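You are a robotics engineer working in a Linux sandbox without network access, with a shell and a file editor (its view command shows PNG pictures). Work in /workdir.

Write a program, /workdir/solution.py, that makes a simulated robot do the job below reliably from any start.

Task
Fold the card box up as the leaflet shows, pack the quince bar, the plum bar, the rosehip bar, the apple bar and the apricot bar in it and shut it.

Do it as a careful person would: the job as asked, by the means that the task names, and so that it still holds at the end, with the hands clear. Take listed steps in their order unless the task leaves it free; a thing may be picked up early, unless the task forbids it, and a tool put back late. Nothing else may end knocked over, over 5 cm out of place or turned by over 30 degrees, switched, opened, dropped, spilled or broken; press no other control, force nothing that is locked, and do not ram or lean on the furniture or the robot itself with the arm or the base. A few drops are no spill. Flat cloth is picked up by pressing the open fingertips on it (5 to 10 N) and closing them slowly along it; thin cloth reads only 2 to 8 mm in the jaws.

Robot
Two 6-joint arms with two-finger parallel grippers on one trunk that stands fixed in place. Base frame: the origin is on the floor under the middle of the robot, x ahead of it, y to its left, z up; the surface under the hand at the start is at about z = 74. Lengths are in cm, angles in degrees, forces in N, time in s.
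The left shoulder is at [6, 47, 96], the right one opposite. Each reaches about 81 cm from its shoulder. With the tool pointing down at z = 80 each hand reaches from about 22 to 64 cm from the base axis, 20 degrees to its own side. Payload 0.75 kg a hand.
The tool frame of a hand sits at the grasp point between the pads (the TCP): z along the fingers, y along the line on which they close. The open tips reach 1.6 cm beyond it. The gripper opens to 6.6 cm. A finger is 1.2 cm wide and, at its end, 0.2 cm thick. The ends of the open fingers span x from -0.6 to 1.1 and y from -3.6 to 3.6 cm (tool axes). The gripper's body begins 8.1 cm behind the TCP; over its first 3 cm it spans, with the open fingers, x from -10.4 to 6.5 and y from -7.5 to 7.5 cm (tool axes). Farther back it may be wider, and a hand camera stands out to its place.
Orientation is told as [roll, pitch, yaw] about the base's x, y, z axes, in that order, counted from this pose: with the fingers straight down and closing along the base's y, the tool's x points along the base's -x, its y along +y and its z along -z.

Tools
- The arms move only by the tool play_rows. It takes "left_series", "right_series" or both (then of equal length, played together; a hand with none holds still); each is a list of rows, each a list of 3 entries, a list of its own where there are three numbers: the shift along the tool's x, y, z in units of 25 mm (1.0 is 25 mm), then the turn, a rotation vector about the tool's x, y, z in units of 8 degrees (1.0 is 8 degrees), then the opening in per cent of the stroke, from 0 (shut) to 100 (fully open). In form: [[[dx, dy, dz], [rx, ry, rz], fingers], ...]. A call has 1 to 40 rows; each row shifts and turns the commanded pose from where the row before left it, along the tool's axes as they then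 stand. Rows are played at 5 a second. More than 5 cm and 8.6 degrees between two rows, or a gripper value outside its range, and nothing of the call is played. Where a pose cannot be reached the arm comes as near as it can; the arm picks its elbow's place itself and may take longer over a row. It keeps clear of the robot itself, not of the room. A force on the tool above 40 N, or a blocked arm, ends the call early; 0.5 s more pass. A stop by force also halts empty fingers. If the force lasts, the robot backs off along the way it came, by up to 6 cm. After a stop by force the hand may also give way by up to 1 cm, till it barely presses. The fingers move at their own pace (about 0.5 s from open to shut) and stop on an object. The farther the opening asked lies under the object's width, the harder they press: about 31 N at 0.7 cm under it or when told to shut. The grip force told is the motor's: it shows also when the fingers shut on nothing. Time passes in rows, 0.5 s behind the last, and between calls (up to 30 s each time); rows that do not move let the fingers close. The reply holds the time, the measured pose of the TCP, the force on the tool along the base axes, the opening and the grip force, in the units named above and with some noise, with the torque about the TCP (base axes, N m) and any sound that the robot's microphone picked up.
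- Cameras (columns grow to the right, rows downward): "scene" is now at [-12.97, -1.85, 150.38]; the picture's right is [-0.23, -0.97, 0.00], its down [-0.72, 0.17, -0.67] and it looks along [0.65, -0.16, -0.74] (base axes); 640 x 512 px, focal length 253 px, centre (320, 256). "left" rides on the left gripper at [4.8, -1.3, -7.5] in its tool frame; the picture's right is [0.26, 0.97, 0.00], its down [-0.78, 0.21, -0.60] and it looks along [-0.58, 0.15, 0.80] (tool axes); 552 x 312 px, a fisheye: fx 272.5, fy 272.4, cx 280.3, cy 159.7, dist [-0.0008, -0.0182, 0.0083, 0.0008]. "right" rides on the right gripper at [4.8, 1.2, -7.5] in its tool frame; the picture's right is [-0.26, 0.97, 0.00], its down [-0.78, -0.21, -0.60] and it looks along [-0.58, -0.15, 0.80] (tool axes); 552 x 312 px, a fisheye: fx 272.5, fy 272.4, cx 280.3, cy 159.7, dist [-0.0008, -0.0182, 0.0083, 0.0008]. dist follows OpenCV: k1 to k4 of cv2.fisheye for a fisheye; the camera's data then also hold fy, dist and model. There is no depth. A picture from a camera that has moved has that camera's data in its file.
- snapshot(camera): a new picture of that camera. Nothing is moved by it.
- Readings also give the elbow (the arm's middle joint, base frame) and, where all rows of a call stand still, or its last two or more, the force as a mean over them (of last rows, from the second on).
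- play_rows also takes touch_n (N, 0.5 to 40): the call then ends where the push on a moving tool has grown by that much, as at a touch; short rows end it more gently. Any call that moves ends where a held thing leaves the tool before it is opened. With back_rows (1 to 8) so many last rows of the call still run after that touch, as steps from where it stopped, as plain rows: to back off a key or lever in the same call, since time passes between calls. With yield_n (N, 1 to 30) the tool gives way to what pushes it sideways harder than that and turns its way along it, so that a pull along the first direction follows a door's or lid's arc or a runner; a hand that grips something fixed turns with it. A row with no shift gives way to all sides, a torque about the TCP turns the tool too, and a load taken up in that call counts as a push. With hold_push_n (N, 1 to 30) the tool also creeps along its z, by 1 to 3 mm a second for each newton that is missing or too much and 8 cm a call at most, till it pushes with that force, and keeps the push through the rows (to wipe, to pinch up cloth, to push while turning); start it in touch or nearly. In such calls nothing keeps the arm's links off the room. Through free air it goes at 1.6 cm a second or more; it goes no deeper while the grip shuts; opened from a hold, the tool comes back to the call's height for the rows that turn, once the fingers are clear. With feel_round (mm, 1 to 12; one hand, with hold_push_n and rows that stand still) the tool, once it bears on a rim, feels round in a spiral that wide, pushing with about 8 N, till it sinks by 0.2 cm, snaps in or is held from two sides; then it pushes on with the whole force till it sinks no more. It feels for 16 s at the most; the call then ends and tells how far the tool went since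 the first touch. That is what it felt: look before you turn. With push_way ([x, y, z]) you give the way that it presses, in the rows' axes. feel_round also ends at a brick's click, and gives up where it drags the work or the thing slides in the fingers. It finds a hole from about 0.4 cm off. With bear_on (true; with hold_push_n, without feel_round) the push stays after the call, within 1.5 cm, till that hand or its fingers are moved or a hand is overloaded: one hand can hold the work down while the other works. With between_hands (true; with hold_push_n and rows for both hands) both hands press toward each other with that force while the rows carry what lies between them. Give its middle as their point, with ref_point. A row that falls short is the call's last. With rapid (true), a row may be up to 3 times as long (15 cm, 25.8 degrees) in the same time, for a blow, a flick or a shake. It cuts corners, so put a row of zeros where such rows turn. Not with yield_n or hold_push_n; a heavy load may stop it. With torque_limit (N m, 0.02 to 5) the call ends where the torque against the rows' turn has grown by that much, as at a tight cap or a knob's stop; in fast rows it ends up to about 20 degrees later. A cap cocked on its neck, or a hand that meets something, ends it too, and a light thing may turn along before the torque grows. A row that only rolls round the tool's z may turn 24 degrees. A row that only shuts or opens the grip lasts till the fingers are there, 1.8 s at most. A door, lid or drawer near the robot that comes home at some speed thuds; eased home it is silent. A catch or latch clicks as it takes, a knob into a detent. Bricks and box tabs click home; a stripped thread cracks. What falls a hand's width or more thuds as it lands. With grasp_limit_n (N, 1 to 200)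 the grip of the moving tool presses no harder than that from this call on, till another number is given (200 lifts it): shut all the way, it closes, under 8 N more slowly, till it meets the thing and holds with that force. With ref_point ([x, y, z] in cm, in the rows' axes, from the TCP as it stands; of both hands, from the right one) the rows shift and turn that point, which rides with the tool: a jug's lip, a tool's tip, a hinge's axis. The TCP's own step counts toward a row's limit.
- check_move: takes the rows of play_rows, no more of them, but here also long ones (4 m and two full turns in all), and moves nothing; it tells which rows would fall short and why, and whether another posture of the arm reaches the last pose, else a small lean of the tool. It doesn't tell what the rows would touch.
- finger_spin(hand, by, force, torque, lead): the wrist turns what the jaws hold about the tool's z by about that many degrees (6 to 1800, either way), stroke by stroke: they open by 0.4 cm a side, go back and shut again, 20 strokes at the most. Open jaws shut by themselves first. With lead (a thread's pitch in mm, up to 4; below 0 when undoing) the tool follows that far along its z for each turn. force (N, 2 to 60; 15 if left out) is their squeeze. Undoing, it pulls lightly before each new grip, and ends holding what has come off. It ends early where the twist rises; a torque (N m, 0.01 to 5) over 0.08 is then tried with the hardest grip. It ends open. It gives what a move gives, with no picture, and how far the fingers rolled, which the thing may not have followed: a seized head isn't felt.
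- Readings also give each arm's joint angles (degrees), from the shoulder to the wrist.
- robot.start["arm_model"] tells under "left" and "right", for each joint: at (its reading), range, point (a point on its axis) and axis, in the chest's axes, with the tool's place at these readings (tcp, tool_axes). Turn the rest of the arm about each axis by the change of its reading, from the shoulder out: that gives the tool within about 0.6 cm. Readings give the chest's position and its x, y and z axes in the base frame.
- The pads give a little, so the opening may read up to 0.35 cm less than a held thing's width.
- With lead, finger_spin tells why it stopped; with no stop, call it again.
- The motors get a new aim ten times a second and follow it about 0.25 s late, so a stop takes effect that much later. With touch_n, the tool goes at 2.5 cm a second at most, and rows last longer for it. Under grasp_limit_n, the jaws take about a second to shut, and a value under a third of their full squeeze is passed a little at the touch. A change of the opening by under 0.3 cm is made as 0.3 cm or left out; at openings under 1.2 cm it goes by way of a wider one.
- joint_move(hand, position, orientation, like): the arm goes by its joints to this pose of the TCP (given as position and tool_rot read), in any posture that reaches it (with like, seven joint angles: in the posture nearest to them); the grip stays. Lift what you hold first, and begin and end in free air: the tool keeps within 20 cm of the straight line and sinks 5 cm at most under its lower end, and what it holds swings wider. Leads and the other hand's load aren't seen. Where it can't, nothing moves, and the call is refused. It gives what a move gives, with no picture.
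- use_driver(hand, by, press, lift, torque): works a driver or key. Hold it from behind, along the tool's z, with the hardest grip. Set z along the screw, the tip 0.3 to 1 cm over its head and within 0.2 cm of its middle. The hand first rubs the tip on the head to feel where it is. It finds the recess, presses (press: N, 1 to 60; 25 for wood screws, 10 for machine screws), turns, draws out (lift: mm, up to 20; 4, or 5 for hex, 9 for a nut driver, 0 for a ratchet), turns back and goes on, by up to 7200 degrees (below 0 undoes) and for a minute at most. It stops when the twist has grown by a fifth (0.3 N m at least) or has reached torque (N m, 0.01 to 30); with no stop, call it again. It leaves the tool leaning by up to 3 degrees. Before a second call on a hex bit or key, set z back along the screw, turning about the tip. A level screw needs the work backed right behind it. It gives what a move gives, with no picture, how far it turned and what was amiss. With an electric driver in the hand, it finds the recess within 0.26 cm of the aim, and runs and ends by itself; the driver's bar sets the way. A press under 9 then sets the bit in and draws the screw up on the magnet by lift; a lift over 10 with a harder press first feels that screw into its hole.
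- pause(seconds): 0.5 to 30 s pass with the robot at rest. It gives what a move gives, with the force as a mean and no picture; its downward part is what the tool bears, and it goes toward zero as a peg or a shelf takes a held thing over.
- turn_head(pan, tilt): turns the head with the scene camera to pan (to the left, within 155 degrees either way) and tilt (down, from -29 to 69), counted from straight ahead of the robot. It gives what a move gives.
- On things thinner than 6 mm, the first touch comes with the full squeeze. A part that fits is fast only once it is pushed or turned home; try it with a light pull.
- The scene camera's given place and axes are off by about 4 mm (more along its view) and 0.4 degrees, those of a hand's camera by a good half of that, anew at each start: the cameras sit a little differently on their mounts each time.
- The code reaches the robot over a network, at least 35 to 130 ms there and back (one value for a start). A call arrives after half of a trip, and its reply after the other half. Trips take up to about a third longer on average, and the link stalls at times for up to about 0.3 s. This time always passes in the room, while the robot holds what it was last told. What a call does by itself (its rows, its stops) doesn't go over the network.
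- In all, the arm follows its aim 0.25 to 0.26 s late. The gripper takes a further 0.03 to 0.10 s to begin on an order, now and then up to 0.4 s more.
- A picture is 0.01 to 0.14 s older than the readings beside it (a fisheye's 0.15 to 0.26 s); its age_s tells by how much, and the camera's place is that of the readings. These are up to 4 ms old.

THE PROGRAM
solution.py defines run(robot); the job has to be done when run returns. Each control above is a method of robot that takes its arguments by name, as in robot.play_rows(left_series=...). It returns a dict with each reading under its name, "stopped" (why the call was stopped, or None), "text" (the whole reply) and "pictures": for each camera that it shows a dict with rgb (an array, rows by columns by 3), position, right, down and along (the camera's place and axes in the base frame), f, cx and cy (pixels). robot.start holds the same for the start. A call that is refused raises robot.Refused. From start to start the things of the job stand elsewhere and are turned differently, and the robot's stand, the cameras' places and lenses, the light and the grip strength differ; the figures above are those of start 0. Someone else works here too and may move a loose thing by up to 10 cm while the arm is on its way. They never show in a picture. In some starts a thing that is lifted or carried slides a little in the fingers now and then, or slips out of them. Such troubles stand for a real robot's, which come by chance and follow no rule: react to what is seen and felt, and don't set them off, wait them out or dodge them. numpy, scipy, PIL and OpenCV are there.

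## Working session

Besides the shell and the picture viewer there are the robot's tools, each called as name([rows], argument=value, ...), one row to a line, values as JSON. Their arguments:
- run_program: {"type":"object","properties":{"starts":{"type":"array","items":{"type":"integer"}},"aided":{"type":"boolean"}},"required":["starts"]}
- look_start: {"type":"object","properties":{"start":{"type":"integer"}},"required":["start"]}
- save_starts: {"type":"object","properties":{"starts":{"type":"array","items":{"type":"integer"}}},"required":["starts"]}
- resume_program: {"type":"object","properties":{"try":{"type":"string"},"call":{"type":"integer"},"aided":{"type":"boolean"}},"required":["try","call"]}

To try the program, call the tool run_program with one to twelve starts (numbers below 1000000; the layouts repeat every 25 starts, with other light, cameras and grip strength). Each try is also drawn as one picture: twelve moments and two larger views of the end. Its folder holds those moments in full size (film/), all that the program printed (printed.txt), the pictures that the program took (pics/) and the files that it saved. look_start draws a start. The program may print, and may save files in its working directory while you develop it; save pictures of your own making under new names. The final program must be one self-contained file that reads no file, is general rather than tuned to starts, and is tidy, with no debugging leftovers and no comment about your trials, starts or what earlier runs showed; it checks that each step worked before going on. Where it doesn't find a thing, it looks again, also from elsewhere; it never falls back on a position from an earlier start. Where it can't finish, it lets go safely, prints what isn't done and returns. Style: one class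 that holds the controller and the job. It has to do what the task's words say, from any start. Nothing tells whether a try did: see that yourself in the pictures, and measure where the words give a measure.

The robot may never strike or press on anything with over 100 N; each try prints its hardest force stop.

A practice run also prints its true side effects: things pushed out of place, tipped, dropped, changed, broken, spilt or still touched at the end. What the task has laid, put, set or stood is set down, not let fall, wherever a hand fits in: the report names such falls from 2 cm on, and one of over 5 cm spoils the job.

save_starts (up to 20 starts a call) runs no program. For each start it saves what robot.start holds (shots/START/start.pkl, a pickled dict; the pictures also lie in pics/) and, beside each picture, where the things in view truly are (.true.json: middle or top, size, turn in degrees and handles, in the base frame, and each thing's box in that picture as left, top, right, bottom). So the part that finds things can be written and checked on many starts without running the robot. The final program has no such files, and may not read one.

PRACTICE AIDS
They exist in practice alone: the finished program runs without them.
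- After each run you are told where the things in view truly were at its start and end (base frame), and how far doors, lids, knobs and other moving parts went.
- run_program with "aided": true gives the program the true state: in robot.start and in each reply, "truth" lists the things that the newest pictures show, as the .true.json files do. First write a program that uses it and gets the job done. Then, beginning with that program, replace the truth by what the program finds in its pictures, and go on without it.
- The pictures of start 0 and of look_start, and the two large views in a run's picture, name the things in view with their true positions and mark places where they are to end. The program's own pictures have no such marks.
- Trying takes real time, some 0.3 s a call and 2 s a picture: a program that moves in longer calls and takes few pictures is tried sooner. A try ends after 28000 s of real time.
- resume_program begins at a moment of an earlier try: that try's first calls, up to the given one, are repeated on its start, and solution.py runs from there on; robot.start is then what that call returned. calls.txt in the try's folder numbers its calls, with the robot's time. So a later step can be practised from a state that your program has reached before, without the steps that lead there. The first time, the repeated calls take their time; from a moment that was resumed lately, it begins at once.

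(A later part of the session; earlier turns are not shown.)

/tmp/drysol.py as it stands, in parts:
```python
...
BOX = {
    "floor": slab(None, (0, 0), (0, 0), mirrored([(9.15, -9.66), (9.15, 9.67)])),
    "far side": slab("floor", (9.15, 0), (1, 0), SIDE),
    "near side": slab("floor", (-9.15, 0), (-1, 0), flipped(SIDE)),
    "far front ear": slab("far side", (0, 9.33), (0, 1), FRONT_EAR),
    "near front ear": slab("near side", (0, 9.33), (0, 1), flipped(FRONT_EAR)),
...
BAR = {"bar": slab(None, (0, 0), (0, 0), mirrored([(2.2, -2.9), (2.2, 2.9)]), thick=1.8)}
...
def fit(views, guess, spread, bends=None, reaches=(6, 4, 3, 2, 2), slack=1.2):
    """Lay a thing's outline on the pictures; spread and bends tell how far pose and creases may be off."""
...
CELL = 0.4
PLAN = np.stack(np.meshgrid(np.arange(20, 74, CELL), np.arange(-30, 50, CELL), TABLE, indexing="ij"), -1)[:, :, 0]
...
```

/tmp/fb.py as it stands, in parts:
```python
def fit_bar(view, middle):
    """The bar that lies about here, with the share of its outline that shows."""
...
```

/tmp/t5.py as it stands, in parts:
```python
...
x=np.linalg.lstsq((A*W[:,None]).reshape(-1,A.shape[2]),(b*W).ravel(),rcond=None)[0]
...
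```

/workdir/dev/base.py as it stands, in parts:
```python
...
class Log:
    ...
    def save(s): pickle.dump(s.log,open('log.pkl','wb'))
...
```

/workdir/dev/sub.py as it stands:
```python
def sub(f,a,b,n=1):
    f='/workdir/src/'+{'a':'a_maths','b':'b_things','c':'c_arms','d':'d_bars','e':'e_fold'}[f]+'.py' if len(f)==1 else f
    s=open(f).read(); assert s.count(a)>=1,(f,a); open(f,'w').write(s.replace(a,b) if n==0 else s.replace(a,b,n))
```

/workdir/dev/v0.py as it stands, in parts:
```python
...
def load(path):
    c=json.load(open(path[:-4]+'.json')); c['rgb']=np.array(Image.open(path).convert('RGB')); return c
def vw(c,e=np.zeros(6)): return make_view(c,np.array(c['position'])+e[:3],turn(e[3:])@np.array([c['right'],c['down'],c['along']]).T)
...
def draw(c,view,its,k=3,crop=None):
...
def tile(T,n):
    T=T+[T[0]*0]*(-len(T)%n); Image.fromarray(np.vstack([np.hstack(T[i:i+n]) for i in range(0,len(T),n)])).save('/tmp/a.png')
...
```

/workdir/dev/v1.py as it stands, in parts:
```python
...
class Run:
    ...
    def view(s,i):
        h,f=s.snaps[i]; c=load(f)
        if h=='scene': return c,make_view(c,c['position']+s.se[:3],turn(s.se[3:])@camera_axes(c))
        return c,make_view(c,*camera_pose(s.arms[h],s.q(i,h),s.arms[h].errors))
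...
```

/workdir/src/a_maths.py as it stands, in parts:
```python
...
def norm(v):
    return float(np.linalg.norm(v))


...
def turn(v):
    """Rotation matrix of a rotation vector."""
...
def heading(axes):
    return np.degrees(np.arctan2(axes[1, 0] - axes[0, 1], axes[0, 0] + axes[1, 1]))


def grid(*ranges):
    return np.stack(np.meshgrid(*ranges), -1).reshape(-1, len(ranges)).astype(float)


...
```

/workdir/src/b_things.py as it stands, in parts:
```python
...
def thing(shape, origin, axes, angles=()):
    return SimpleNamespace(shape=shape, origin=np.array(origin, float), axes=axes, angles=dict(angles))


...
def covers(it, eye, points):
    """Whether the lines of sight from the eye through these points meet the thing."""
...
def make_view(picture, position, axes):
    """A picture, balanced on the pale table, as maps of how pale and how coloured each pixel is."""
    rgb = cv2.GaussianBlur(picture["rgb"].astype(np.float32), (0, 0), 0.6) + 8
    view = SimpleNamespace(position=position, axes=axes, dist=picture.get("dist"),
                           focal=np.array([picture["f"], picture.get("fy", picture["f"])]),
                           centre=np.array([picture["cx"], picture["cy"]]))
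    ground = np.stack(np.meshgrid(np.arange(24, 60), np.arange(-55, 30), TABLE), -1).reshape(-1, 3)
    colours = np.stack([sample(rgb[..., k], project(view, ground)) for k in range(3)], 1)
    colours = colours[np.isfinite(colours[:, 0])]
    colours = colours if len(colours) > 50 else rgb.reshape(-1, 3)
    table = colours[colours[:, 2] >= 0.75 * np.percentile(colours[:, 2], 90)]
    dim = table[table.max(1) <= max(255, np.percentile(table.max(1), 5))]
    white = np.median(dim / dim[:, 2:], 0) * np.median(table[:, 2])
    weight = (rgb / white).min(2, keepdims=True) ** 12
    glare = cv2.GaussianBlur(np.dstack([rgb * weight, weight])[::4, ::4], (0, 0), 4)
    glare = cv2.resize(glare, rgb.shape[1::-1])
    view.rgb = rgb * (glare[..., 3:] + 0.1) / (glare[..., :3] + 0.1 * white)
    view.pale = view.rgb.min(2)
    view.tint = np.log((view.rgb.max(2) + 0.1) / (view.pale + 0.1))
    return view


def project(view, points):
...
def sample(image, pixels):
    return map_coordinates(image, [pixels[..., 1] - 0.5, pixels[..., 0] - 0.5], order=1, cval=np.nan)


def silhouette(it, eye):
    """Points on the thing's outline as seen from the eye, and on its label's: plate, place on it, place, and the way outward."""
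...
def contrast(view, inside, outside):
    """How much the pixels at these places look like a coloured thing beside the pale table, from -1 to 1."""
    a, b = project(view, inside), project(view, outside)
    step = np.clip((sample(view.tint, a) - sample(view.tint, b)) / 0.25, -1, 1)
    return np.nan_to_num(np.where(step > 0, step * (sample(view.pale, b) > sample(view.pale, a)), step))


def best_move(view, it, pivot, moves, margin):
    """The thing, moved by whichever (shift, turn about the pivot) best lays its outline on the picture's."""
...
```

```bash
cd /workdir && time OMP_NUM_THREADS=1 python3 dev/b3.py head high hover 2>&1 | cut -c1-900
```

```text
time 0.26124789533835435
head true 563 [0.3  0.58 1.64 1.81 1.86] false 116 [0.64 0.68 0.7  0.71]
   err [0.2  0.37 0.47] yaw [1.56 3.4  5.19] 563
   low 066_start4:410 quince [1.   0.3  0.14 0.06 0.26 0.13]; 066_start4:440 quince [1.   0.32 0.17 0.16 0.14 0.13]; 066_start4:464 quince [1.   0.43 0.27 0.24 0.09 0.13]; 066_start4:498 quince [1.   0.46 0.23 0.43 0.01 0.14]; 066_start4:389 quince [2.   0.5  0.3  0.27 0.13 0.06];
   false 066_start23:430 [ 73. -32.] [1.   0.71 0.38 0.64 0.02 0.19]; 066_start10:52 [ 75. -26.] [ 2.    0.7   0.45  0.5  -0.    0.08]; 066_start10:379 [ 76. -26.] [2.   0.7  0.45 0.49 0.   0.07]; 066_start23:76 [ 73. -32.] [ 1.    0.69  0.38  0.66 -0.02  0.18]; 066_start10:405 [ 76. -26.] [ 2.    0.69  0.45  0.48 -0.01  0.09]; 066_start10:428 [ 76. -26.] [ 0.    0.69  0.45  0.49 -0.01  0.06]; 066_start23:411 [ 73. -32.] [ 1.    0.69  0.38  0.64 -0.02  0.21];
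   missed 066_start4:420 quince [31. 18.]; 066_start4:430 quince [31. 18.]; 066_start4:450 quince [31. 18.];
high true 30 [0.19 0.21 0.27 0.35 1.25] false 40 [0.19 0.42 0.61 0.64]
   err [0.4  1.37 1.56] yaw [ 0.81 28.98 86.16] 30
   low 066_start4:484 apple [ 0.    0.19  0.18  0.02 -0.01  0.05]; 066_start4:467 quince [ 1.    0.26  0.16  0.21 -0.    0.09]; 066_start4:413 apple [0.   0.28 0.16 0.13 0.11 0.05]; 066_start4:453 quince [ 1.    0.3   0.19  0.22 -0.01  0.08]; 066_start4:392 apple [ 0.    0.3   0.21  0.27 -0.1   0.05];
   false 066_start4:457 [41. 21.] [0.   0.64 0.33 0.42 0.2  0.15]; 066_start4:545 [23. 10.] [0.   0.57 0.17 0.09 0.7  0.35]; 066_start4:531 [23. 10.] [0.   0.55 0.14 0.09 0.74 0.35]; 066_start4:573 [23.  9.] [0.   0.5  0.17 0.22 0.44 0.35]; 066_start4:545 [19. 19.] [1.   0.42 0.2  0.28 0.16 0.34]; 066_start4:457 [23. -3.] [2.   0.42 0.09 0.15 0.51 0.26]; 066_start4:396 [19. 19.] [2.   0.42 0.19 0.29 0.18 0.24];
   missed
hover true 282 [0.17 0.18 0.41 1.06 1.41] false 105 [0.32 0.56 0.99 1.55]
   err [0.25 0.5  1.16] yaw [0.52 1.95 9.53] 142
   low 066_start9:473 plum [0.   0.59 0.34 0.15 0.35 0.23]; 066_start9:467 plum [0.   0.66 0.39 0.16 0.38 0.24]; 066_start22:420 plum [0.   0.68 0.39 0.17 0.4  0.12]; 066_start9:479 plum [0.   0.8  0.47 0.23 0.44 0.24]; 066_start23:420 plum [0.   0.92 0.37 0.49 0.61 0.17];
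   false 066_start10:408 [52. 26.] [0.   1.55 0.66 0.78 1.   0.25]; 065_start22:113 [38. 18.] [0.   1.01 0.34 0.32 1.   0.2 ]; 065_start9:96 [60. -7.] [ 2.    0.71  0.37  0.72 -0.05  0.15]; 065_start9:89 [60. -7.] [ 1.    0.7   0.37  0.73 -0.07  0.16]; 066_start9:428 [37. 26.] [0.   0.69 0.33 0.25 0.45 0.09]; 066_start10:68 [ 62. -27.] [ 0.    0.64  0.38  0.59 -0.08  0.37]; 065_start9:103 [60. -7.] [ 2.    0.62  0.35  0.67 -0.13  0.14];
   missed
real	0m47.932s
user	1m29.404s
sys	0m0.566s
```

```bash
cd /workdir && cat dev/v0.py | cut -c1-260; cat > /tmp/t1.py <<'E'
exec(open('/workdir/dev/v1.py').read())
from PIL import Image
r=Run('066_start4')
ims=[]
for k in (410,413,467,484):
    c,v=r.view(k); print(k,r.snaps[k][0])
    a=c['rgb']
    if r.snaps[k][0]=='scene': a=a[140:300,120:400]
    ims.append(cv2.resize(a,(700,400),interpolation=cv2.INTER_CUBIC))
Image.fromarray(np.vstack([np.hstack(ims[:2]),np.hstack(ims[2:])])).save('/tmp/a.png')
E
python3 /tmp/t1.py
```

```text
import sys,glob,json,pickle,time
from PIL import Image
exec(open('/workdir/src/a_maths.py').read()+open('/workdir/src/b_things.py').read())
np.set_printoptions(precision=2,suppress=True,linewidth=200)
def load(path):
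    c=json.load(open(path[:-4]+'.json')); c['rgb']=np.array(Image.open(path).convert('RGB')); return c
def vw(c,e=np.zeros(6)): return make_view(c,np.array(c['position'])+e[:3],turn(e[3:])@np.array([c['right'],c['down'],c['along']]).T)
NAME={'right side':'near side','left side':'far side','right front ear':'near front ear','left front ear':'far front ear','right back ear':'near back ear','left back ear':'far back ear','front wall':'front wall','wall top':'wall top','inner wall':'inner wall',
def true_box(t):
    A={v:t['card box '+k]['now'] for k,v in NAME.items() if 'card box '+k in t}
    K={'card box left side':((9.15,0,.15),-Y),'card box right side':((-9.15,0,.15),Y),'card box front wall':((0,9.67,.15),X),'card box back wall':((0,-9.66,.15),-X)}
    a=[];b=[];da=[];db=[]
    if 'card box' in t: a.append((0,0,.15)); b.append(t['card box']['centre'])
    for k,(p,ax) in K.items():
        if k in t: a.append(p); b.append(t[k]['pivot']); da.append(ax*10); db.append(np.array(t[k]['axis'])*10)
    if len(a)<3: return None
    a=np.array(a);b=np.array(b); B=Rotation.align_vectors(np.vstack([b-b.mean(0),db]),np.vstack([a-a.mean(0),da]))[0].as_matrix(); O=b.mean(0)-B@a.mean(0); O[2]=max(O[2]+.02,74)
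    return thing(BOX,O,B,A)
def diff(a,b): return np.r_[b.axes.T@(a.origin-b.origin),turn_of(b.axes.T@a.axes)]
def draw(c,view,its,k=3,crop=None):
    im=cv2.resize(c['rgb'],None,fx=k,fy=k,interpolation=cv2.INTER_CUBIC); P=[]
    for it in its:
        n,l,p,o=silhouette(it,view.position); px,nr,g=find_edges(view,p,o,3); P.append(px)
        for a,b in zip(px,g):
            if abs(a).max()<2000: cv2.circle(im,tuple((a*k).astype(int)),1,(0,255,0) if abs(b)<1.2 else (255,0,0) if np.isfinite(b) else (0,0,255),-1)
    if crop:
        m=(np.vstack(P).mean(0)*k).astype(int); x=int(np.clip(m[0]-crop[0]//2,0,im.shape[1]-crop[0])); y=int(np.clip(m[1]-crop[1]//2,0,im.shape[0]-crop[1])); im=im[y:y+crop[1],x:x+crop[0]]
    return im
def tile(T,n):
    T=T+[T[0]*0]*(-len(T)%n); Image.fromarray(np.vstack([np.hstack(T[i:i+n]) for i in range(0,len(T),n)])).save('/tmp/a.png')
def mkarm(st,name):
    model,chest=st['arm_model'][name],np.array(st['chest position'])
    a=SimpleNamespace(name=name,q0=np.array(model['at'])[JOINTS],points=np.array(model['point'])[JOINTS]+chest,axes=np.array([unit(model['axis'][j]) for j in JOINTS]),limits=np.array(model['range'])[JOINTS],p0=np.array(model['tcp'])+chest,R0=Rotation.from_matr
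def readq(a,r):
    R=Rotation.from_euler('xyz',r[a.name+'_tool_rot'],degrees=True).as_matrix()@TOOL_DOWN; return inverse(a,np.array(r[a.name+'_position']),R,np.array(r[a.name+'_joint angles'])[JOINTS])
def ortho(c): return Rotation.from_matrix(np.array([c['right'],c['down'],c['along']]).T).as_matrix()
def setup(n):
    st=pickle.load(open(f'/workdir/shots/{n}/start.pkl','rb')); A={}
    for h in HANDS:
        a=A[h]=mkarm(st,h); p,R,_=forward(a,a.q0); c=st['pictures'][h]; a.mount=R.T@(c['position']-p),R.T@ortho(c)
    return st,A
def pics(run):
    "(call index, camera, file)"
    L=pickle.load(open(f'/workdir/runs/{run}/log.pkl','rb')); fs=sorted(f for f in glob.glob(f'/workdir/runs/{run}/pics/*.png') if '/000_' not in f); S=[(i,e[1]['camera']) for i,e in enumerate(L) if e[0]=='snapshot']
    assert len(S)==len(fs),(len(S),len(fs)); return L,[(i,h,f) for (i,h),f in zip(S,fs)]
def reading(L,i):
    while 'left_position' not in L[i][2]: i-=1
    return L[i][2]
410 scene
413 left
467 left
484 left
```

View /tmp/a.png

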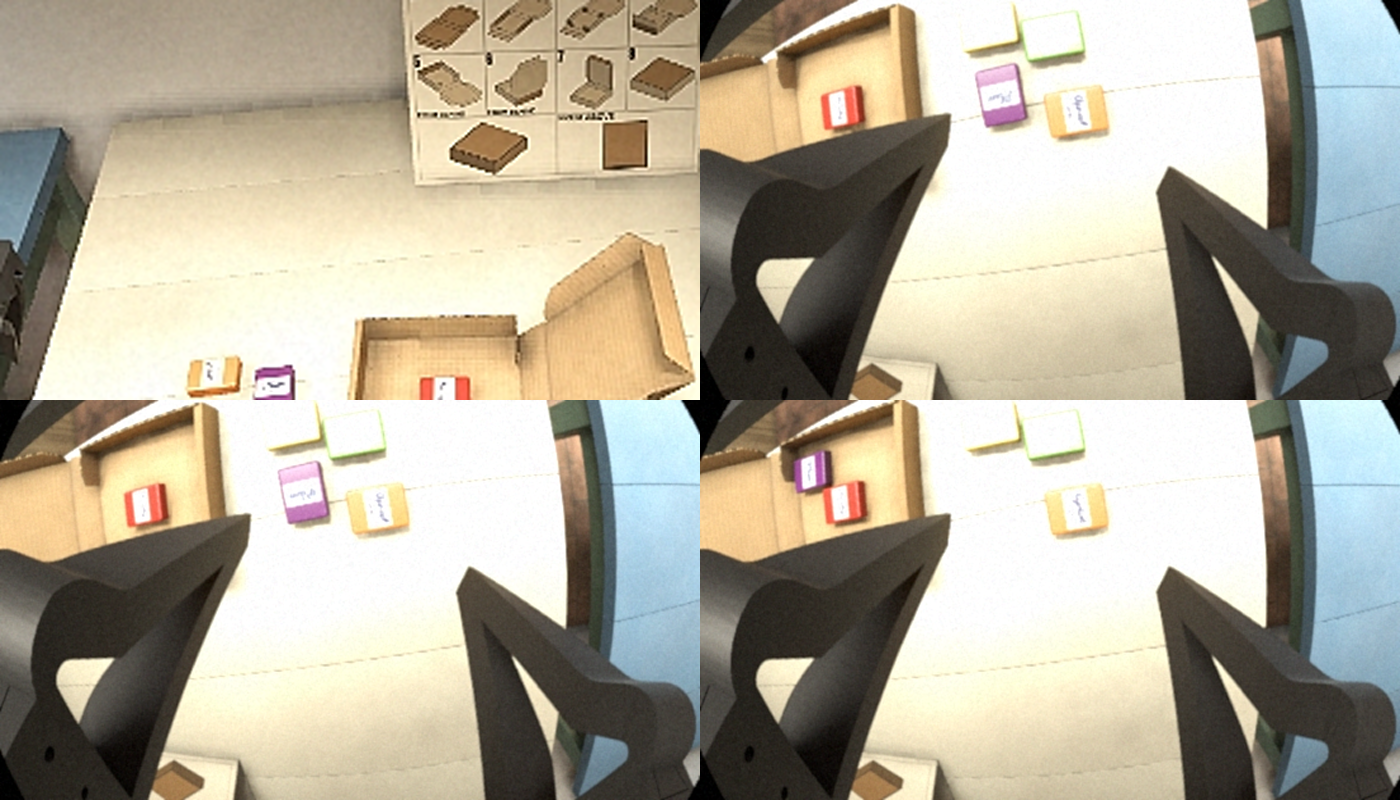

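```bash
cd /workdir && grep -n "snap" runs/066_start4/all.txt | awk '{print $1,$2,$4}' | sed 's/^[0-9]*://' | awk '$1>380 && $1<520' | tr '\n' ';' | cut -c1-2500; cat > /tmp/t1.py <<'E'
exec(open('/workdir/dev/v1.py').read())
from PIL import Image
r=Run('066_start4')
ims=[]
for k in (410,450):
    c,v=r.view(k); a=c['rgb'][270:370,150:325]
    ims.append(cv2.resize(a,(700,400),interpolation=cv2.INTER_CUBIC))
for n in (190,125):
    c=load(f'/workdir/shots/{n}/pics/000_scene.png'); t={x['name']:x for x in json.load(open(f'/workdir/shots/{n}/pics/000_scene.true.json'))['things']}
    m=project(vw(c),np.array(t['quince bar']['centre'])).astype(int); print(t['quince bar']['centre'])
    ims.append(cv2.resize(c['rgb'][m[1]-50:m[1]+50,m[0]-87:m[0]+88],(700,400),interpolation=cv2.INTER_CUBIC))
Image.fromarray(np.vstack([np.hstack(ims[:2]),np.hstack(ims[2:])])).save('/tmp/a.png')
E
python3 /tmp/t1.py
```

```text
387 see_box:728<see_box:1444 scene;388 see_box:728<see_box:1444 scene;389 see_bars:772<pack:925 scene;392 look_from:712<see_bars:772 left;396 look_from:712<see_bars:772 left;400 pick:850<pack:935 left;409 see_box:728<see_box:1444 scene;410 see_bars:772<pack:925 scene;413 look_from:712<see_bars:772 left;417 pick:850<pack:935 left;419 see_box:728<see_box:1444 scene;420 see_bars:772<pack:925 scene;423 look_from:712<see_bars:772 left;427 pick:850<pack:935 left;429 see_box:728<see_box:1444 scene;430 see_bars:772<pack:925 scene;433 look_from:712<see_bars:772 left;437 pick:850<pack:935 left;439 see_box:728<see_box:1444 scene;440 see_bars:772<pack:925 scene;443 look_from:712<see_bars:772 left;447 pick:850<pack:935 left;449 see_box:728<see_box:1444 scene;450 see_bars:772<pack:925 scene;453 look_from:712<see_bars:772 left;457 look_from:712<see_bars:772 left;461 pick:850<pack:935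 left;463 see_box:728<see_box:1444 scene;464 see_bars:772<pack:925 scene;467 look_from:712<see_bars:772 left;471 pick:850<pack:935 left;480 see_box:728<see_box:1444 scene;481 see_bars:772<pack:925 scene;484 look_from:712<see_bars:772 left;488 pick:850<pack:935 left;497 see_box:728<see_box:1444 scene;498 see_bars:772<pack:925 scene;501 pick:850<pack:935 left;510 see_box:728<see_box:1444 scene;511 see_bars:772<pack:925 scene;514 pick:850<pack:935 left;
[28.3, 7.6, 74.9]
[35.8, 7.6, 74.9]
```

View /tmp/a.png

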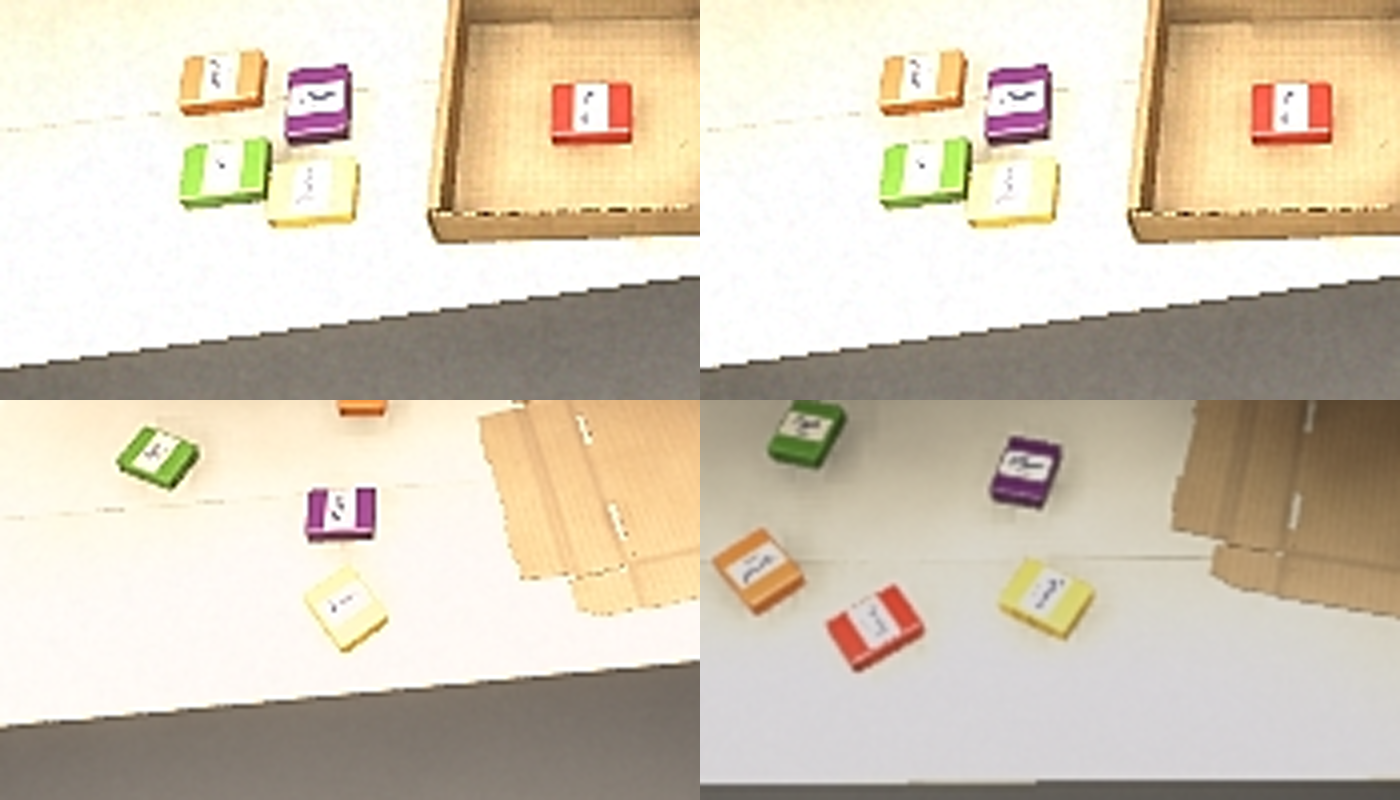

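```bash
cd /workdir && cat > /tmp/t1.py <<'E'
exec(open('/workdir/dev/v1.py').read()); exec(open('/tmp/fb.py').read())
from PIL import Image
B=pickle.load(open('/tmp/B.pkl','rb')); T=[]
for tag in ('066_start4:410','s190','s125','s15'):
    _,c,p,ax,(o,bax,ang),bars,kind=[b for b in B if b[0]==tag][0]; v=make_view(c,p,ax)
    q=bars['quince']; m=project(v,q[0]).astype(int); sl=np.s_[m[1]-25:m[1]+25,m[0]-30:m[0]+30]
    b=fit_bar(v,q[0]*(1,1,0)+74*Z); print(tag,b.score,b.share,b.c,b.origin-q[0], heading(b.axes)-q[1])
    print(v.tint[m[1],m[0]-16:m[0]+16].round(2)); print(v.pale[m[1],m[0]-16:m[0]+16].round(2))
    up=lambda a: cv2.resize(np.clip(a,0,255).astype(np.uint8),(300,250),interpolation=cv2.INTER_NEAREST)
    T+=[up(c['rgb'][sl]),up(v.rgb[sl]*220),up(np.dstack([v.tint[sl]*500]*3)),up(np.dstack([v.pale[sl]*220]*3))]
tile(T,4)
E
python3 /tmp/t1.py
```

```text
066_start4:410 0.62612337 0.328125 (np.float32(0.22666965), np.float32(0.3693271)) [ 2.28  2.29 -0.9 ] 40.54760640059433
[0.28 0.29 0.41 0.52 0.24 0.15 0.11 0.1  0.09 0.05 0.04 0.09 0.11 0.1  0.1  0.11 0.11 0.1  0.08 0.03 0.06 0.08 0.09 0.11 0.18 0.32 0.25 0.02 0.05 0.08 0.09 0.09]
[0.65 0.63 0.45 0.23 0.65 0.83 0.87 0.88 0.88 0.93 0.96 0.96 0.96 0.93 0.87 0.94 0.96 0.96 0.96 0.96 0.92 0.9  0.89 0.87 0.79 0.61 0.63 0.92 0.96 0.96 0.95 0.95]
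s190 0.28639305 0.078125 (np.float32(0.37516263), np.float32(0.041373447)) [ 0.1  -0.27 -0.9 ] 175.09049776567005
[0.08 0.08 0.09 0.09 0.08 0.05 0.03 0.1  0.13 0.09 0.03 0.07 0.11 0.1  0.11 0.1  0.09 0.08 0.06 0.03 0.04 0.07 0.1  0.12 0.12 0.11 0.06 0.03 0.06 0.08 0.08 0.08]
[0.95 0.95 0.95 0.95 0.95 0.95 0.95 0.84 0.79 0.88 0.95 0.95 0.9  0.72 0.9  0.95 0.95 0.95 0.95 0.95 0.93 0.89 0.87 0.85 0.85 0.86 0.9  0.95 0.95 0.95 0.95 0.95]
s125 1.8747301 0.9375 (np.float32(0.8744602), np.float32(1.0)) [ 0.12 -0.24 -0.9 ] -178.525301028191
[0.01 0.01 0.   0.02 0.05 0.13 0.25 0.36 0.41 0.4  0.33 0.21 0.09 0.01 0.03 0.05 0.05 0.05 0.04 0.01 0.1  0.22 0.36 0.45 0.48 0.48 0.48 0.5  0.46 0.26 0.12 0.06]
[1.   1.   1.   0.99 0.96 0.87 0.76 0.68 0.64 0.64 0.69 0.81 0.93 1.01 1.   0.98 0.89 0.8  0.93 1.   0.92 0.79 0.67 0.6  0.59 0.59 0.59 0.54 0.51 0.68 0.87 0.93]
s15 0.71402425 0.328125 (np.float32(0.52060974), np.float32(0.25118878)) [ 0.5  -0.19 -0.9 ] 178.3219856502886
[0.03 0.04 0.04 0.03 0.04 0.04 0.04 0.03 0.01 0.04 0.1  0.13 0.08 0.02 0.03 0.03 0.03 0.02 0.01 0.02 0.04 0.06 0.09 0.11 0.1  0.06 0.01 0.02 0.03 0.04 0.04 0.04]
[0.99 0.99 0.99 1.   0.99 0.99 0.99 0.99 1.   0.97 0.87 0.82 0.91 0.98 0.97 0.99 1.   1.   1.   0.98 0.96 0.93 0.9  0.88 0.88 0.93 0.98 0.99 0.99 0.99 0.99 0.99]
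```

View /tmp/a.png

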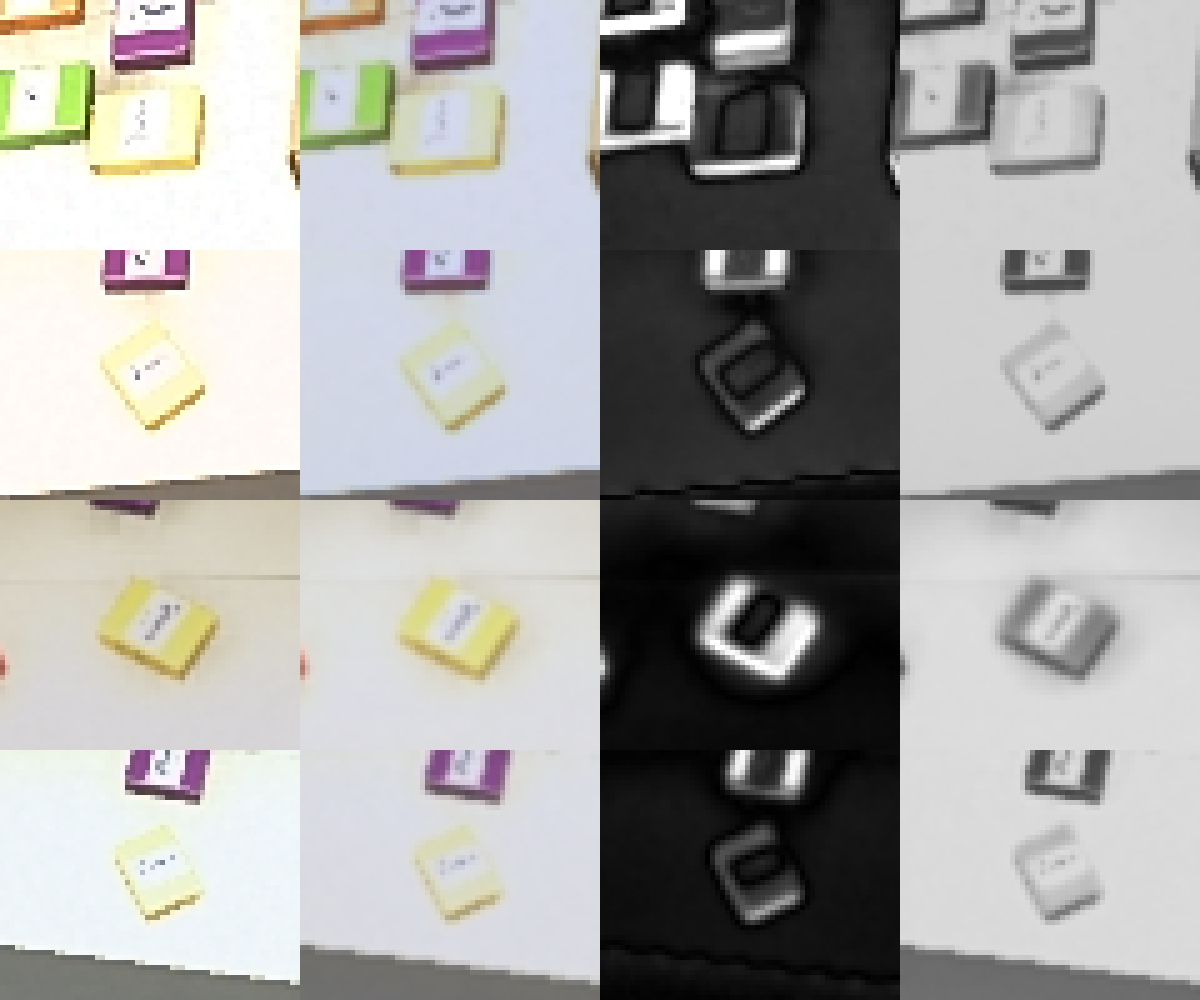

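```bash
cd /workdir && python3 - <<'E'
exec(open('dev/sub.py').read())
sub('b',"weight = (rgb / white).min(2, keepdims=True) ** 12","weight = (rgb / np.minimum(white, 255)).min(2, keepdims=True) ** 12")
E
python3 /tmp/t1.py | grep -v '^\[' ; time OMP_NUM_THREADS=1 python3 dev/b3.py start head 2>&1 | cut -c1-900
```

```text
066_start4:410 0.7725245 0.421875 (np.float32(0.37660688), np.float32(0.3246921)) [-0.    0.23 -0.9 ] -1.3860705253222014
s190 1.0803555 0.59375 (np.float32(0.5941812), np.float32(0.37902993)) [-0.01 -0.12 -0.9 ] 179.14898260197845
s125 1.8747301 0.9375 (np.float32(0.8744602), np.float32(1.0)) [ 0.12 -0.24 -0.9 ] -178.525301028191
s15 0.76705563 0.359375 (np.float32(0.5354722), np.float32(0.279889)) [ 0.47 -0.2  -0.9 ] 178.80331101985797
time 0.35244932114067723
start true 423 [0.48 0.93 1.6  1.8  1.85] false 61 [0.59 0.67 0.76 0.81]
   err [0.29 0.51 1.17] yaw [1.35 3.23 5.39] 423
   low s109 apricot [ 0.    0.48  0.25  0.46 -0.    0.22]; s129 plum [ 0.    0.49  0.36  0.31 -0.05  0.17]; s113 apricot [ 2.    0.62  0.38  0.59 -0.09  0.12]; s15 quince [0.   0.76 0.36 0.53 0.27 0.14]; s13 apricot [1.   0.92 0.44 0.35 0.61 0.15];
   false s12 [ 69. -30.] [2.   0.81 0.38 0.51 0.35 0.12]; s20 [ 65. -21.] [2.   0.73 0.42 0.48 0.13 0.23]; s138 [ 72. -27.] [ 2.    0.71  0.39  0.67 -0.03  0.24]; s5 [ 71. -24.] [ 1.    0.69  0.34  0.69 -0.    0.48]; s100 [69.  0.] [ 0.    0.67  0.39  0.58 -0.01  0.44]; s108 [ 73. -27.] [ 0.    0.67  0.39  0.58 -0.02  0.47]; s22 [ 70. -14.] [ 0.    0.67  0.41  0.62 -0.1   0.44];
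   missed s4 plum [64. 11.]; s125 quince [36.  8.];
head true 566 [0.69 0.81 1.65 1.82 1.86] false 140 [0.62 0.67 0.7  0.71]
   err [0.2  0.37 0.42] yaw [1.55 3.32 4.92] 566
   low 066_start1:64 quince [0.   0.69 0.28 0.54 0.28 0.15]; 066_start15:64 quince [0.   0.69 0.28 0.54 0.28 0.15]; 066_start1:52 quince [0.   0.74 0.33 0.56 0.27 0.15]; 066_start15:52 quince [0.   0.74 0.33 0.56 0.27 0.15]; 066_start4:410 quince [0.   0.77 0.42 0.38 0.32 0.2 ];
   false 066_start23:430 [ 73. -32.] [1.   0.71 0.38 0.64 0.02 0.19]; 066_start10:52 [ 75. -26.] [ 2.    0.7   0.45  0.5  -0.    0.08]; 066_start10:379 [ 76. -26.] [2.   0.7  0.45 0.49 0.   0.07]; 066_start23:76 [ 73. -32.] [ 1.    0.69  0.38  0.66 -0.02  0.18]; 066_start10:405 [ 76. -26.] [ 2.    0.69  0.45  0.48 -0.01  0.09]; 066_start10:428 [ 76. -26.] [ 0.    0.69  0.45  0.49 -0.01  0.06]; 066_start23:411 [ 73. -32.] [ 1.    0.69  0.38  0.64 -0.02  0.21];
   missed
real	0m48.977s
user	1m33.775s
sys	0m0.379s
```

```bash
cd /workdir && cat > /tmp/fb.py <<'E'
def fit_bar(view, middle):
    """The bar that lies about here, with a score from 0 to 2 of how well its outline and label show."""
    tints = np.nan_to_num(sample(view.tint, project(view, middle + grid(range(-2, 3), range(-2, 3), 1.8))))
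    gain = 0.45 / np.clip(np.percentile(tints, 80), 0.15, 0.45)  # glare washes a wrapper's colour out
    view = SimpleNamespace(**{**vars(view), "tint": view.tint * gain, "pale": view.pale ** gain})
    zoom = view.focal[0] / norm(middle - view.position)
    reaches = np.round(np.maximum(zoom * np.array([0.5, 0.3, 0.2]), (3, 2, 2)))
    moves, bars = grid(np.arange(-2, 2.1, 0.5), np.arange(-2, 2.1, 0.5), 0, 0, 0, (-15, 0, 15)), []
    for yaw in (0, 45, 90, 135):
        guess = best_move(view, thing(BAR, middle, turn(Z * yaw)), middle, moves, 0.5)
        bar = fit([view], guess, (1, 1, 0, 0, 0, 15), None, reaches, max(1.2, 0.1 * zoom))
        _, _, points, outs = silhouette(bar, view.position)
        bar.share = len(bar.matched) / len(points); c=contrast(view,points-.5*outs,points+.5*outs)
        bar.c=c[:-22].mean(),min(c[-22:-11].mean(),c[-11:].mean()); bar.score=bar.share+sum(bar.c)/2
        bars.append(bar)
    return max(bars, key=lambda bar: bar.score)


HUES=((55, 20, 0.12, 0.55), (290, 32, 0.2, 0.2), (1, 14, 0.3, 0.4), (100, 27, 0.15, 0.3), (28, 13, 0.25, 0.6))
def find_bars(view, box):
    points, found, bars = PLAN + 1.3 * Z, [], []
    pixels = project(view, points)
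    hsv = cv2.cvtColor(view.rgb.astype(np.float32), cv2.COLOR_RGB2HSV)
    for hue, off, tint, bright in HUES:
        wrapper = (np.abs((hsv[..., 0] - hue + 180) % 360 - 180) < off) & (view.tint > tint) & (hsv[..., 2] > bright)
        shown = np.nan_to_num(sample(wrapper * 1.0, pixels))
        shown[shown > 0] *= ~covers(box, view.position, points[shown > 0])
        blobs = cv2.GaussianBlur(shown, (0, 0), 2.2 / CELL) - cv2.GaussianBlur(shown, (0, 0), 5 / CELL)
        for k in range(6):
            peak = np.unravel_index(blobs.argmax(), blobs.shape)
            if blobs[peak] > 0.04:
                near = np.linalg.norm(PLAN - PLAN[peak], axis=2) < 4.5
                b=fit_bar(view, np.average(PLAN[near], 0, shown[near] + 1e-9)); b.s=(k,b.score,b.share,*b.c,blobs[peak]); found.append(b)
                blobs[near] = 0
    for b in sorted(found,key=lambda b:-b.score):
        if all(norm(b.origin-o.origin)>4.2 for o in bars): bars.append(b)
    return bars
E
time OMP_NUM_THREADS=1 python3 dev/b3.py start head high hover 2>&1 | cut -c1-800
```

```text
time 0.3717665180717547
start true 424 [0.48 1.03 1.75 1.84 1.87] false 78 [0.61 0.69 0.87 0.94]
   err [0.29 0.51 1.16] yaw [1.18 2.91 5.22] 424
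   low s109 apricot [ 0.    0.48  0.25  0.46 -0.    0.22]; s113 apricot [ 2.    0.66  0.41  0.59 -0.09  0.12]; s129 plum [ 0.    0.72  0.52  0.5  -0.09  0.17]; s196 rosehip [1.   0.99 0.51 0.63 0.34 0.05]; s7 quince [0.   1.02 0.61 0.72 0.09 0.28];
   false s110 [ 75. -15.] [1.   0.94 0.53 0.75 0.07 0.2 ]; s12 [ 69. -30.] [2.   0.85 0.44 0.52 0.31 0.12]; s120 [75.  6.] [2.   0.8  0.47 0.66 0.01 0.1 ]; s20 [ 65. -22.] [2.   0.79 0.44 0.63 0.07 0.23]; s138 [ 72. -27.] [ 4.    0.73  0.39  0.73 -0.04  0.1 ]; s5 [ 71. -24.] [ 1.    0.71  0.36  0.7  -0.    0.48]; s135 [ 75. -15.] [1.   0.7  0.39 0.59 0.03 0.14];
   missed s4 plum [64. 11.];
head true 566 [1.29 1.33 1.78 1.85 1.87] false 202 [0.63 0.72 0.87 1.29]
   err [0.19 0.36 0.43] yaw [1.47 3.25 4.58] 566
   low 066_start4:389 quince [0.   1.29 0.73 0.39 0.72 0.2 ]; 066_start4:430 quince [0.   1.31 0.73 0.4  0.75 0.21]; 066_start4:464 quince [0.   1.31 0.73 0.39 0.76 0.2 ]; 066_start4:410 quince [0.   1.31 0.73 0.38 0.77 0.2 ]; 066_start4:440 quince [0.   1.31 0.73 0.4  0.76 0.2 ];
   false 066_start10:366 [33. 22.] [3.   1.29 0.59 0.6  0.78 0.06]; 066_start10:65 [ 74. -16.] [5.   0.95 0.53 0.73 0.11 0.04]; 066_start10:89 [ 74. -16.] [4.   0.87 0.48 0.72 0.06 0.05]; 066_start2:366 [ 75. -27.] [ 1.    0.81  0.45  0.73 -0.01  0.18]; 066_start10:65 [ 75. -26.] [ 4.    0.81  0.45  0.71 -0.    0.05]; 066_start10:101 [ 75. -26.] [ 4.    0.81  0.45  0.71 -0.    0.04]; 066_start10:379 [ 75. -26.] [2.   0.8  0.44 0.73 0.   0.07];
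   missed
high true 31 [0.43 0.44 0.46 0.77 1.66] false 94 [0.31 0.58 0.91 0.93]
   err [0.46 1.01 1.66] yaw [ 0.65 30.31 89.83] 31
   low 066_start4:467 apple [1.   0.43 0.25 0.26 0.11 0.05]; 066_start4:484 apple [1.   0.46 0.17 0.4  0.18 0.04]; 066_start4:453 apple [ 0.    0.46  0.33  0.3  -0.04  0.05]; 066_start4:413 apple [ 1.    0.47  0.34  0.31 -0.06  0.05]; 066_start4:443 apple [1.   0.48 0.19 0.43 0.15 0.05];
   false 066_start4:457 [23.  8.] [4.   0.93 0.33 0.24 0.95 0.14]; 066_start4:396 [23.  8.] [4.   0.91 0.29 0.28 0.96 0.11]; 066_start4:531 [23.  8.] [4.   0.81 0.27 0.19 0.91 0.13]; 066_start4:573 [19. 42.] [0.   0.78 0.36 0.41 0.44 0.19]; 066_start4:545 [19. 42.] [5.   0.76 0.34 0.37 0.46 0.18]; 066_start4:531 [19. 43.] [0.   0.75 0.36 0.29 0.49 0.14]; 066_start4:545 [23.  8.] [5.   0.7  0.19 0.22 0.8  0.11];
   missed
hover true 287 [0.16 0.21 0.39 1.16 1.43] false 141 [0.35 0.57 0.88 1.55]
   err [0.25 0.47 1.12] yaw [0.66 1.72 8.55] 142
   low 066_start22:420 plum [1.   1.04 0.38 0.44 0.89 0.09]; 066_start9:473 plum [0.   1.09 0.7  0.15 0.64 0.23]; 066_start9:467 plum [0.   1.11 0.69 0.16 0.69 0.24]; 066_start4:427 plum [0.   1.15 0.56 0.18 1.   0.2 ]; 066_start9:415 apple [1.   1.17 0.6  0.32 0.82 0.12];
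   false 066_start10:408 [52. 26.] [0.   1.55 0.66 0.78 1.   0.25]; 065_start22:113 [38. 18.] [0.   1.01 0.34 0.32 1.   0.2 ]; 065_start9:96 [60. -7.] [ 2.    0.71  0.37  0.72 -0.05  0.15]; 065_start9:89 [60. -7.] [ 1.    0.7   0.37  0.73 -0.07  0.16]; 066_start10:68 [ 62. -27.] [ 0.    0.65  0.39  0.6  -0.09  0.37]; 066_start15:401 [19. 16.] [1.   0.65 0.28 0.29 0.45 0.18]; 066_start15:407 [25. 44.] [4.   0.63 0.2  0.56 0.29 0.13];
   missed
real	1m22.956s
user	2m37.695s
sys	0m0.751s
```

```bash
cd /workdir && cat > /tmp/t1.py <<'E'
exec(open('/workdir/dev/v1.py').read()); exec(open('/tmp/fb.py').read())
B=pickle.load(open('/tmp/B.pkl','rb')); T=[]
for tag in ('066_start10:366','066_start10:408','066_start9:473','066_start22:420','066_start4:427','066_start9:415'):
    _,c,p,ax,(o,bax,ang),bars,kind=[b for b in B if b[0]==tag][0]; v=make_view(c,p,ax)
    F=[b for b in find_bars(v,thing(BOX,o,bax,ang)) if b.score>.9]
    print(tag,[(b.origin[:2].round(1).tolist(),round(float(b.score),2)) for b in F])
    im=draw(c,v,F,4,(560,316)) if kind=='head' else cv2.resize(draw(c,v,F,2),(560,316),interpolation=cv2.INTER_AREA)
    T.append(im)
tile(T,2)
E
python3 /tmp/t1.py
```

```text
066_start10:366 [([32.3, 26.7], 1.89), ([52.5, 25.8], 1.88), ([32.4, 18.1], 1.87), ([48.1, 17.9], 1.87), ([42.6, 23.6], 1.87), ([32.6, 22.5], 1.29)]
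066_start10:408 [([52.4, 25.8], 1.55)]
066_start9:473 [([32.4, 26.3], 1.09)]
066_start22:420 [([44.0, 18.1], 1.38), ([51.6, 18.3], 1.29), ([39.6, 24.9], 1.04)]
066_start4:427 [([30.7, 18.1], 1.49), ([40.7, 25.2], 1.33), ([37.6, 18.1], 1.15)]
066_start9:415 [([41.3, 26.2], 1.27), ([30.6, 17.7], 1.27), ([40.8, 17.8], 1.17), ([48.5, 18.1], 1.12), ([32.4, 26.5], 0.95)]
```

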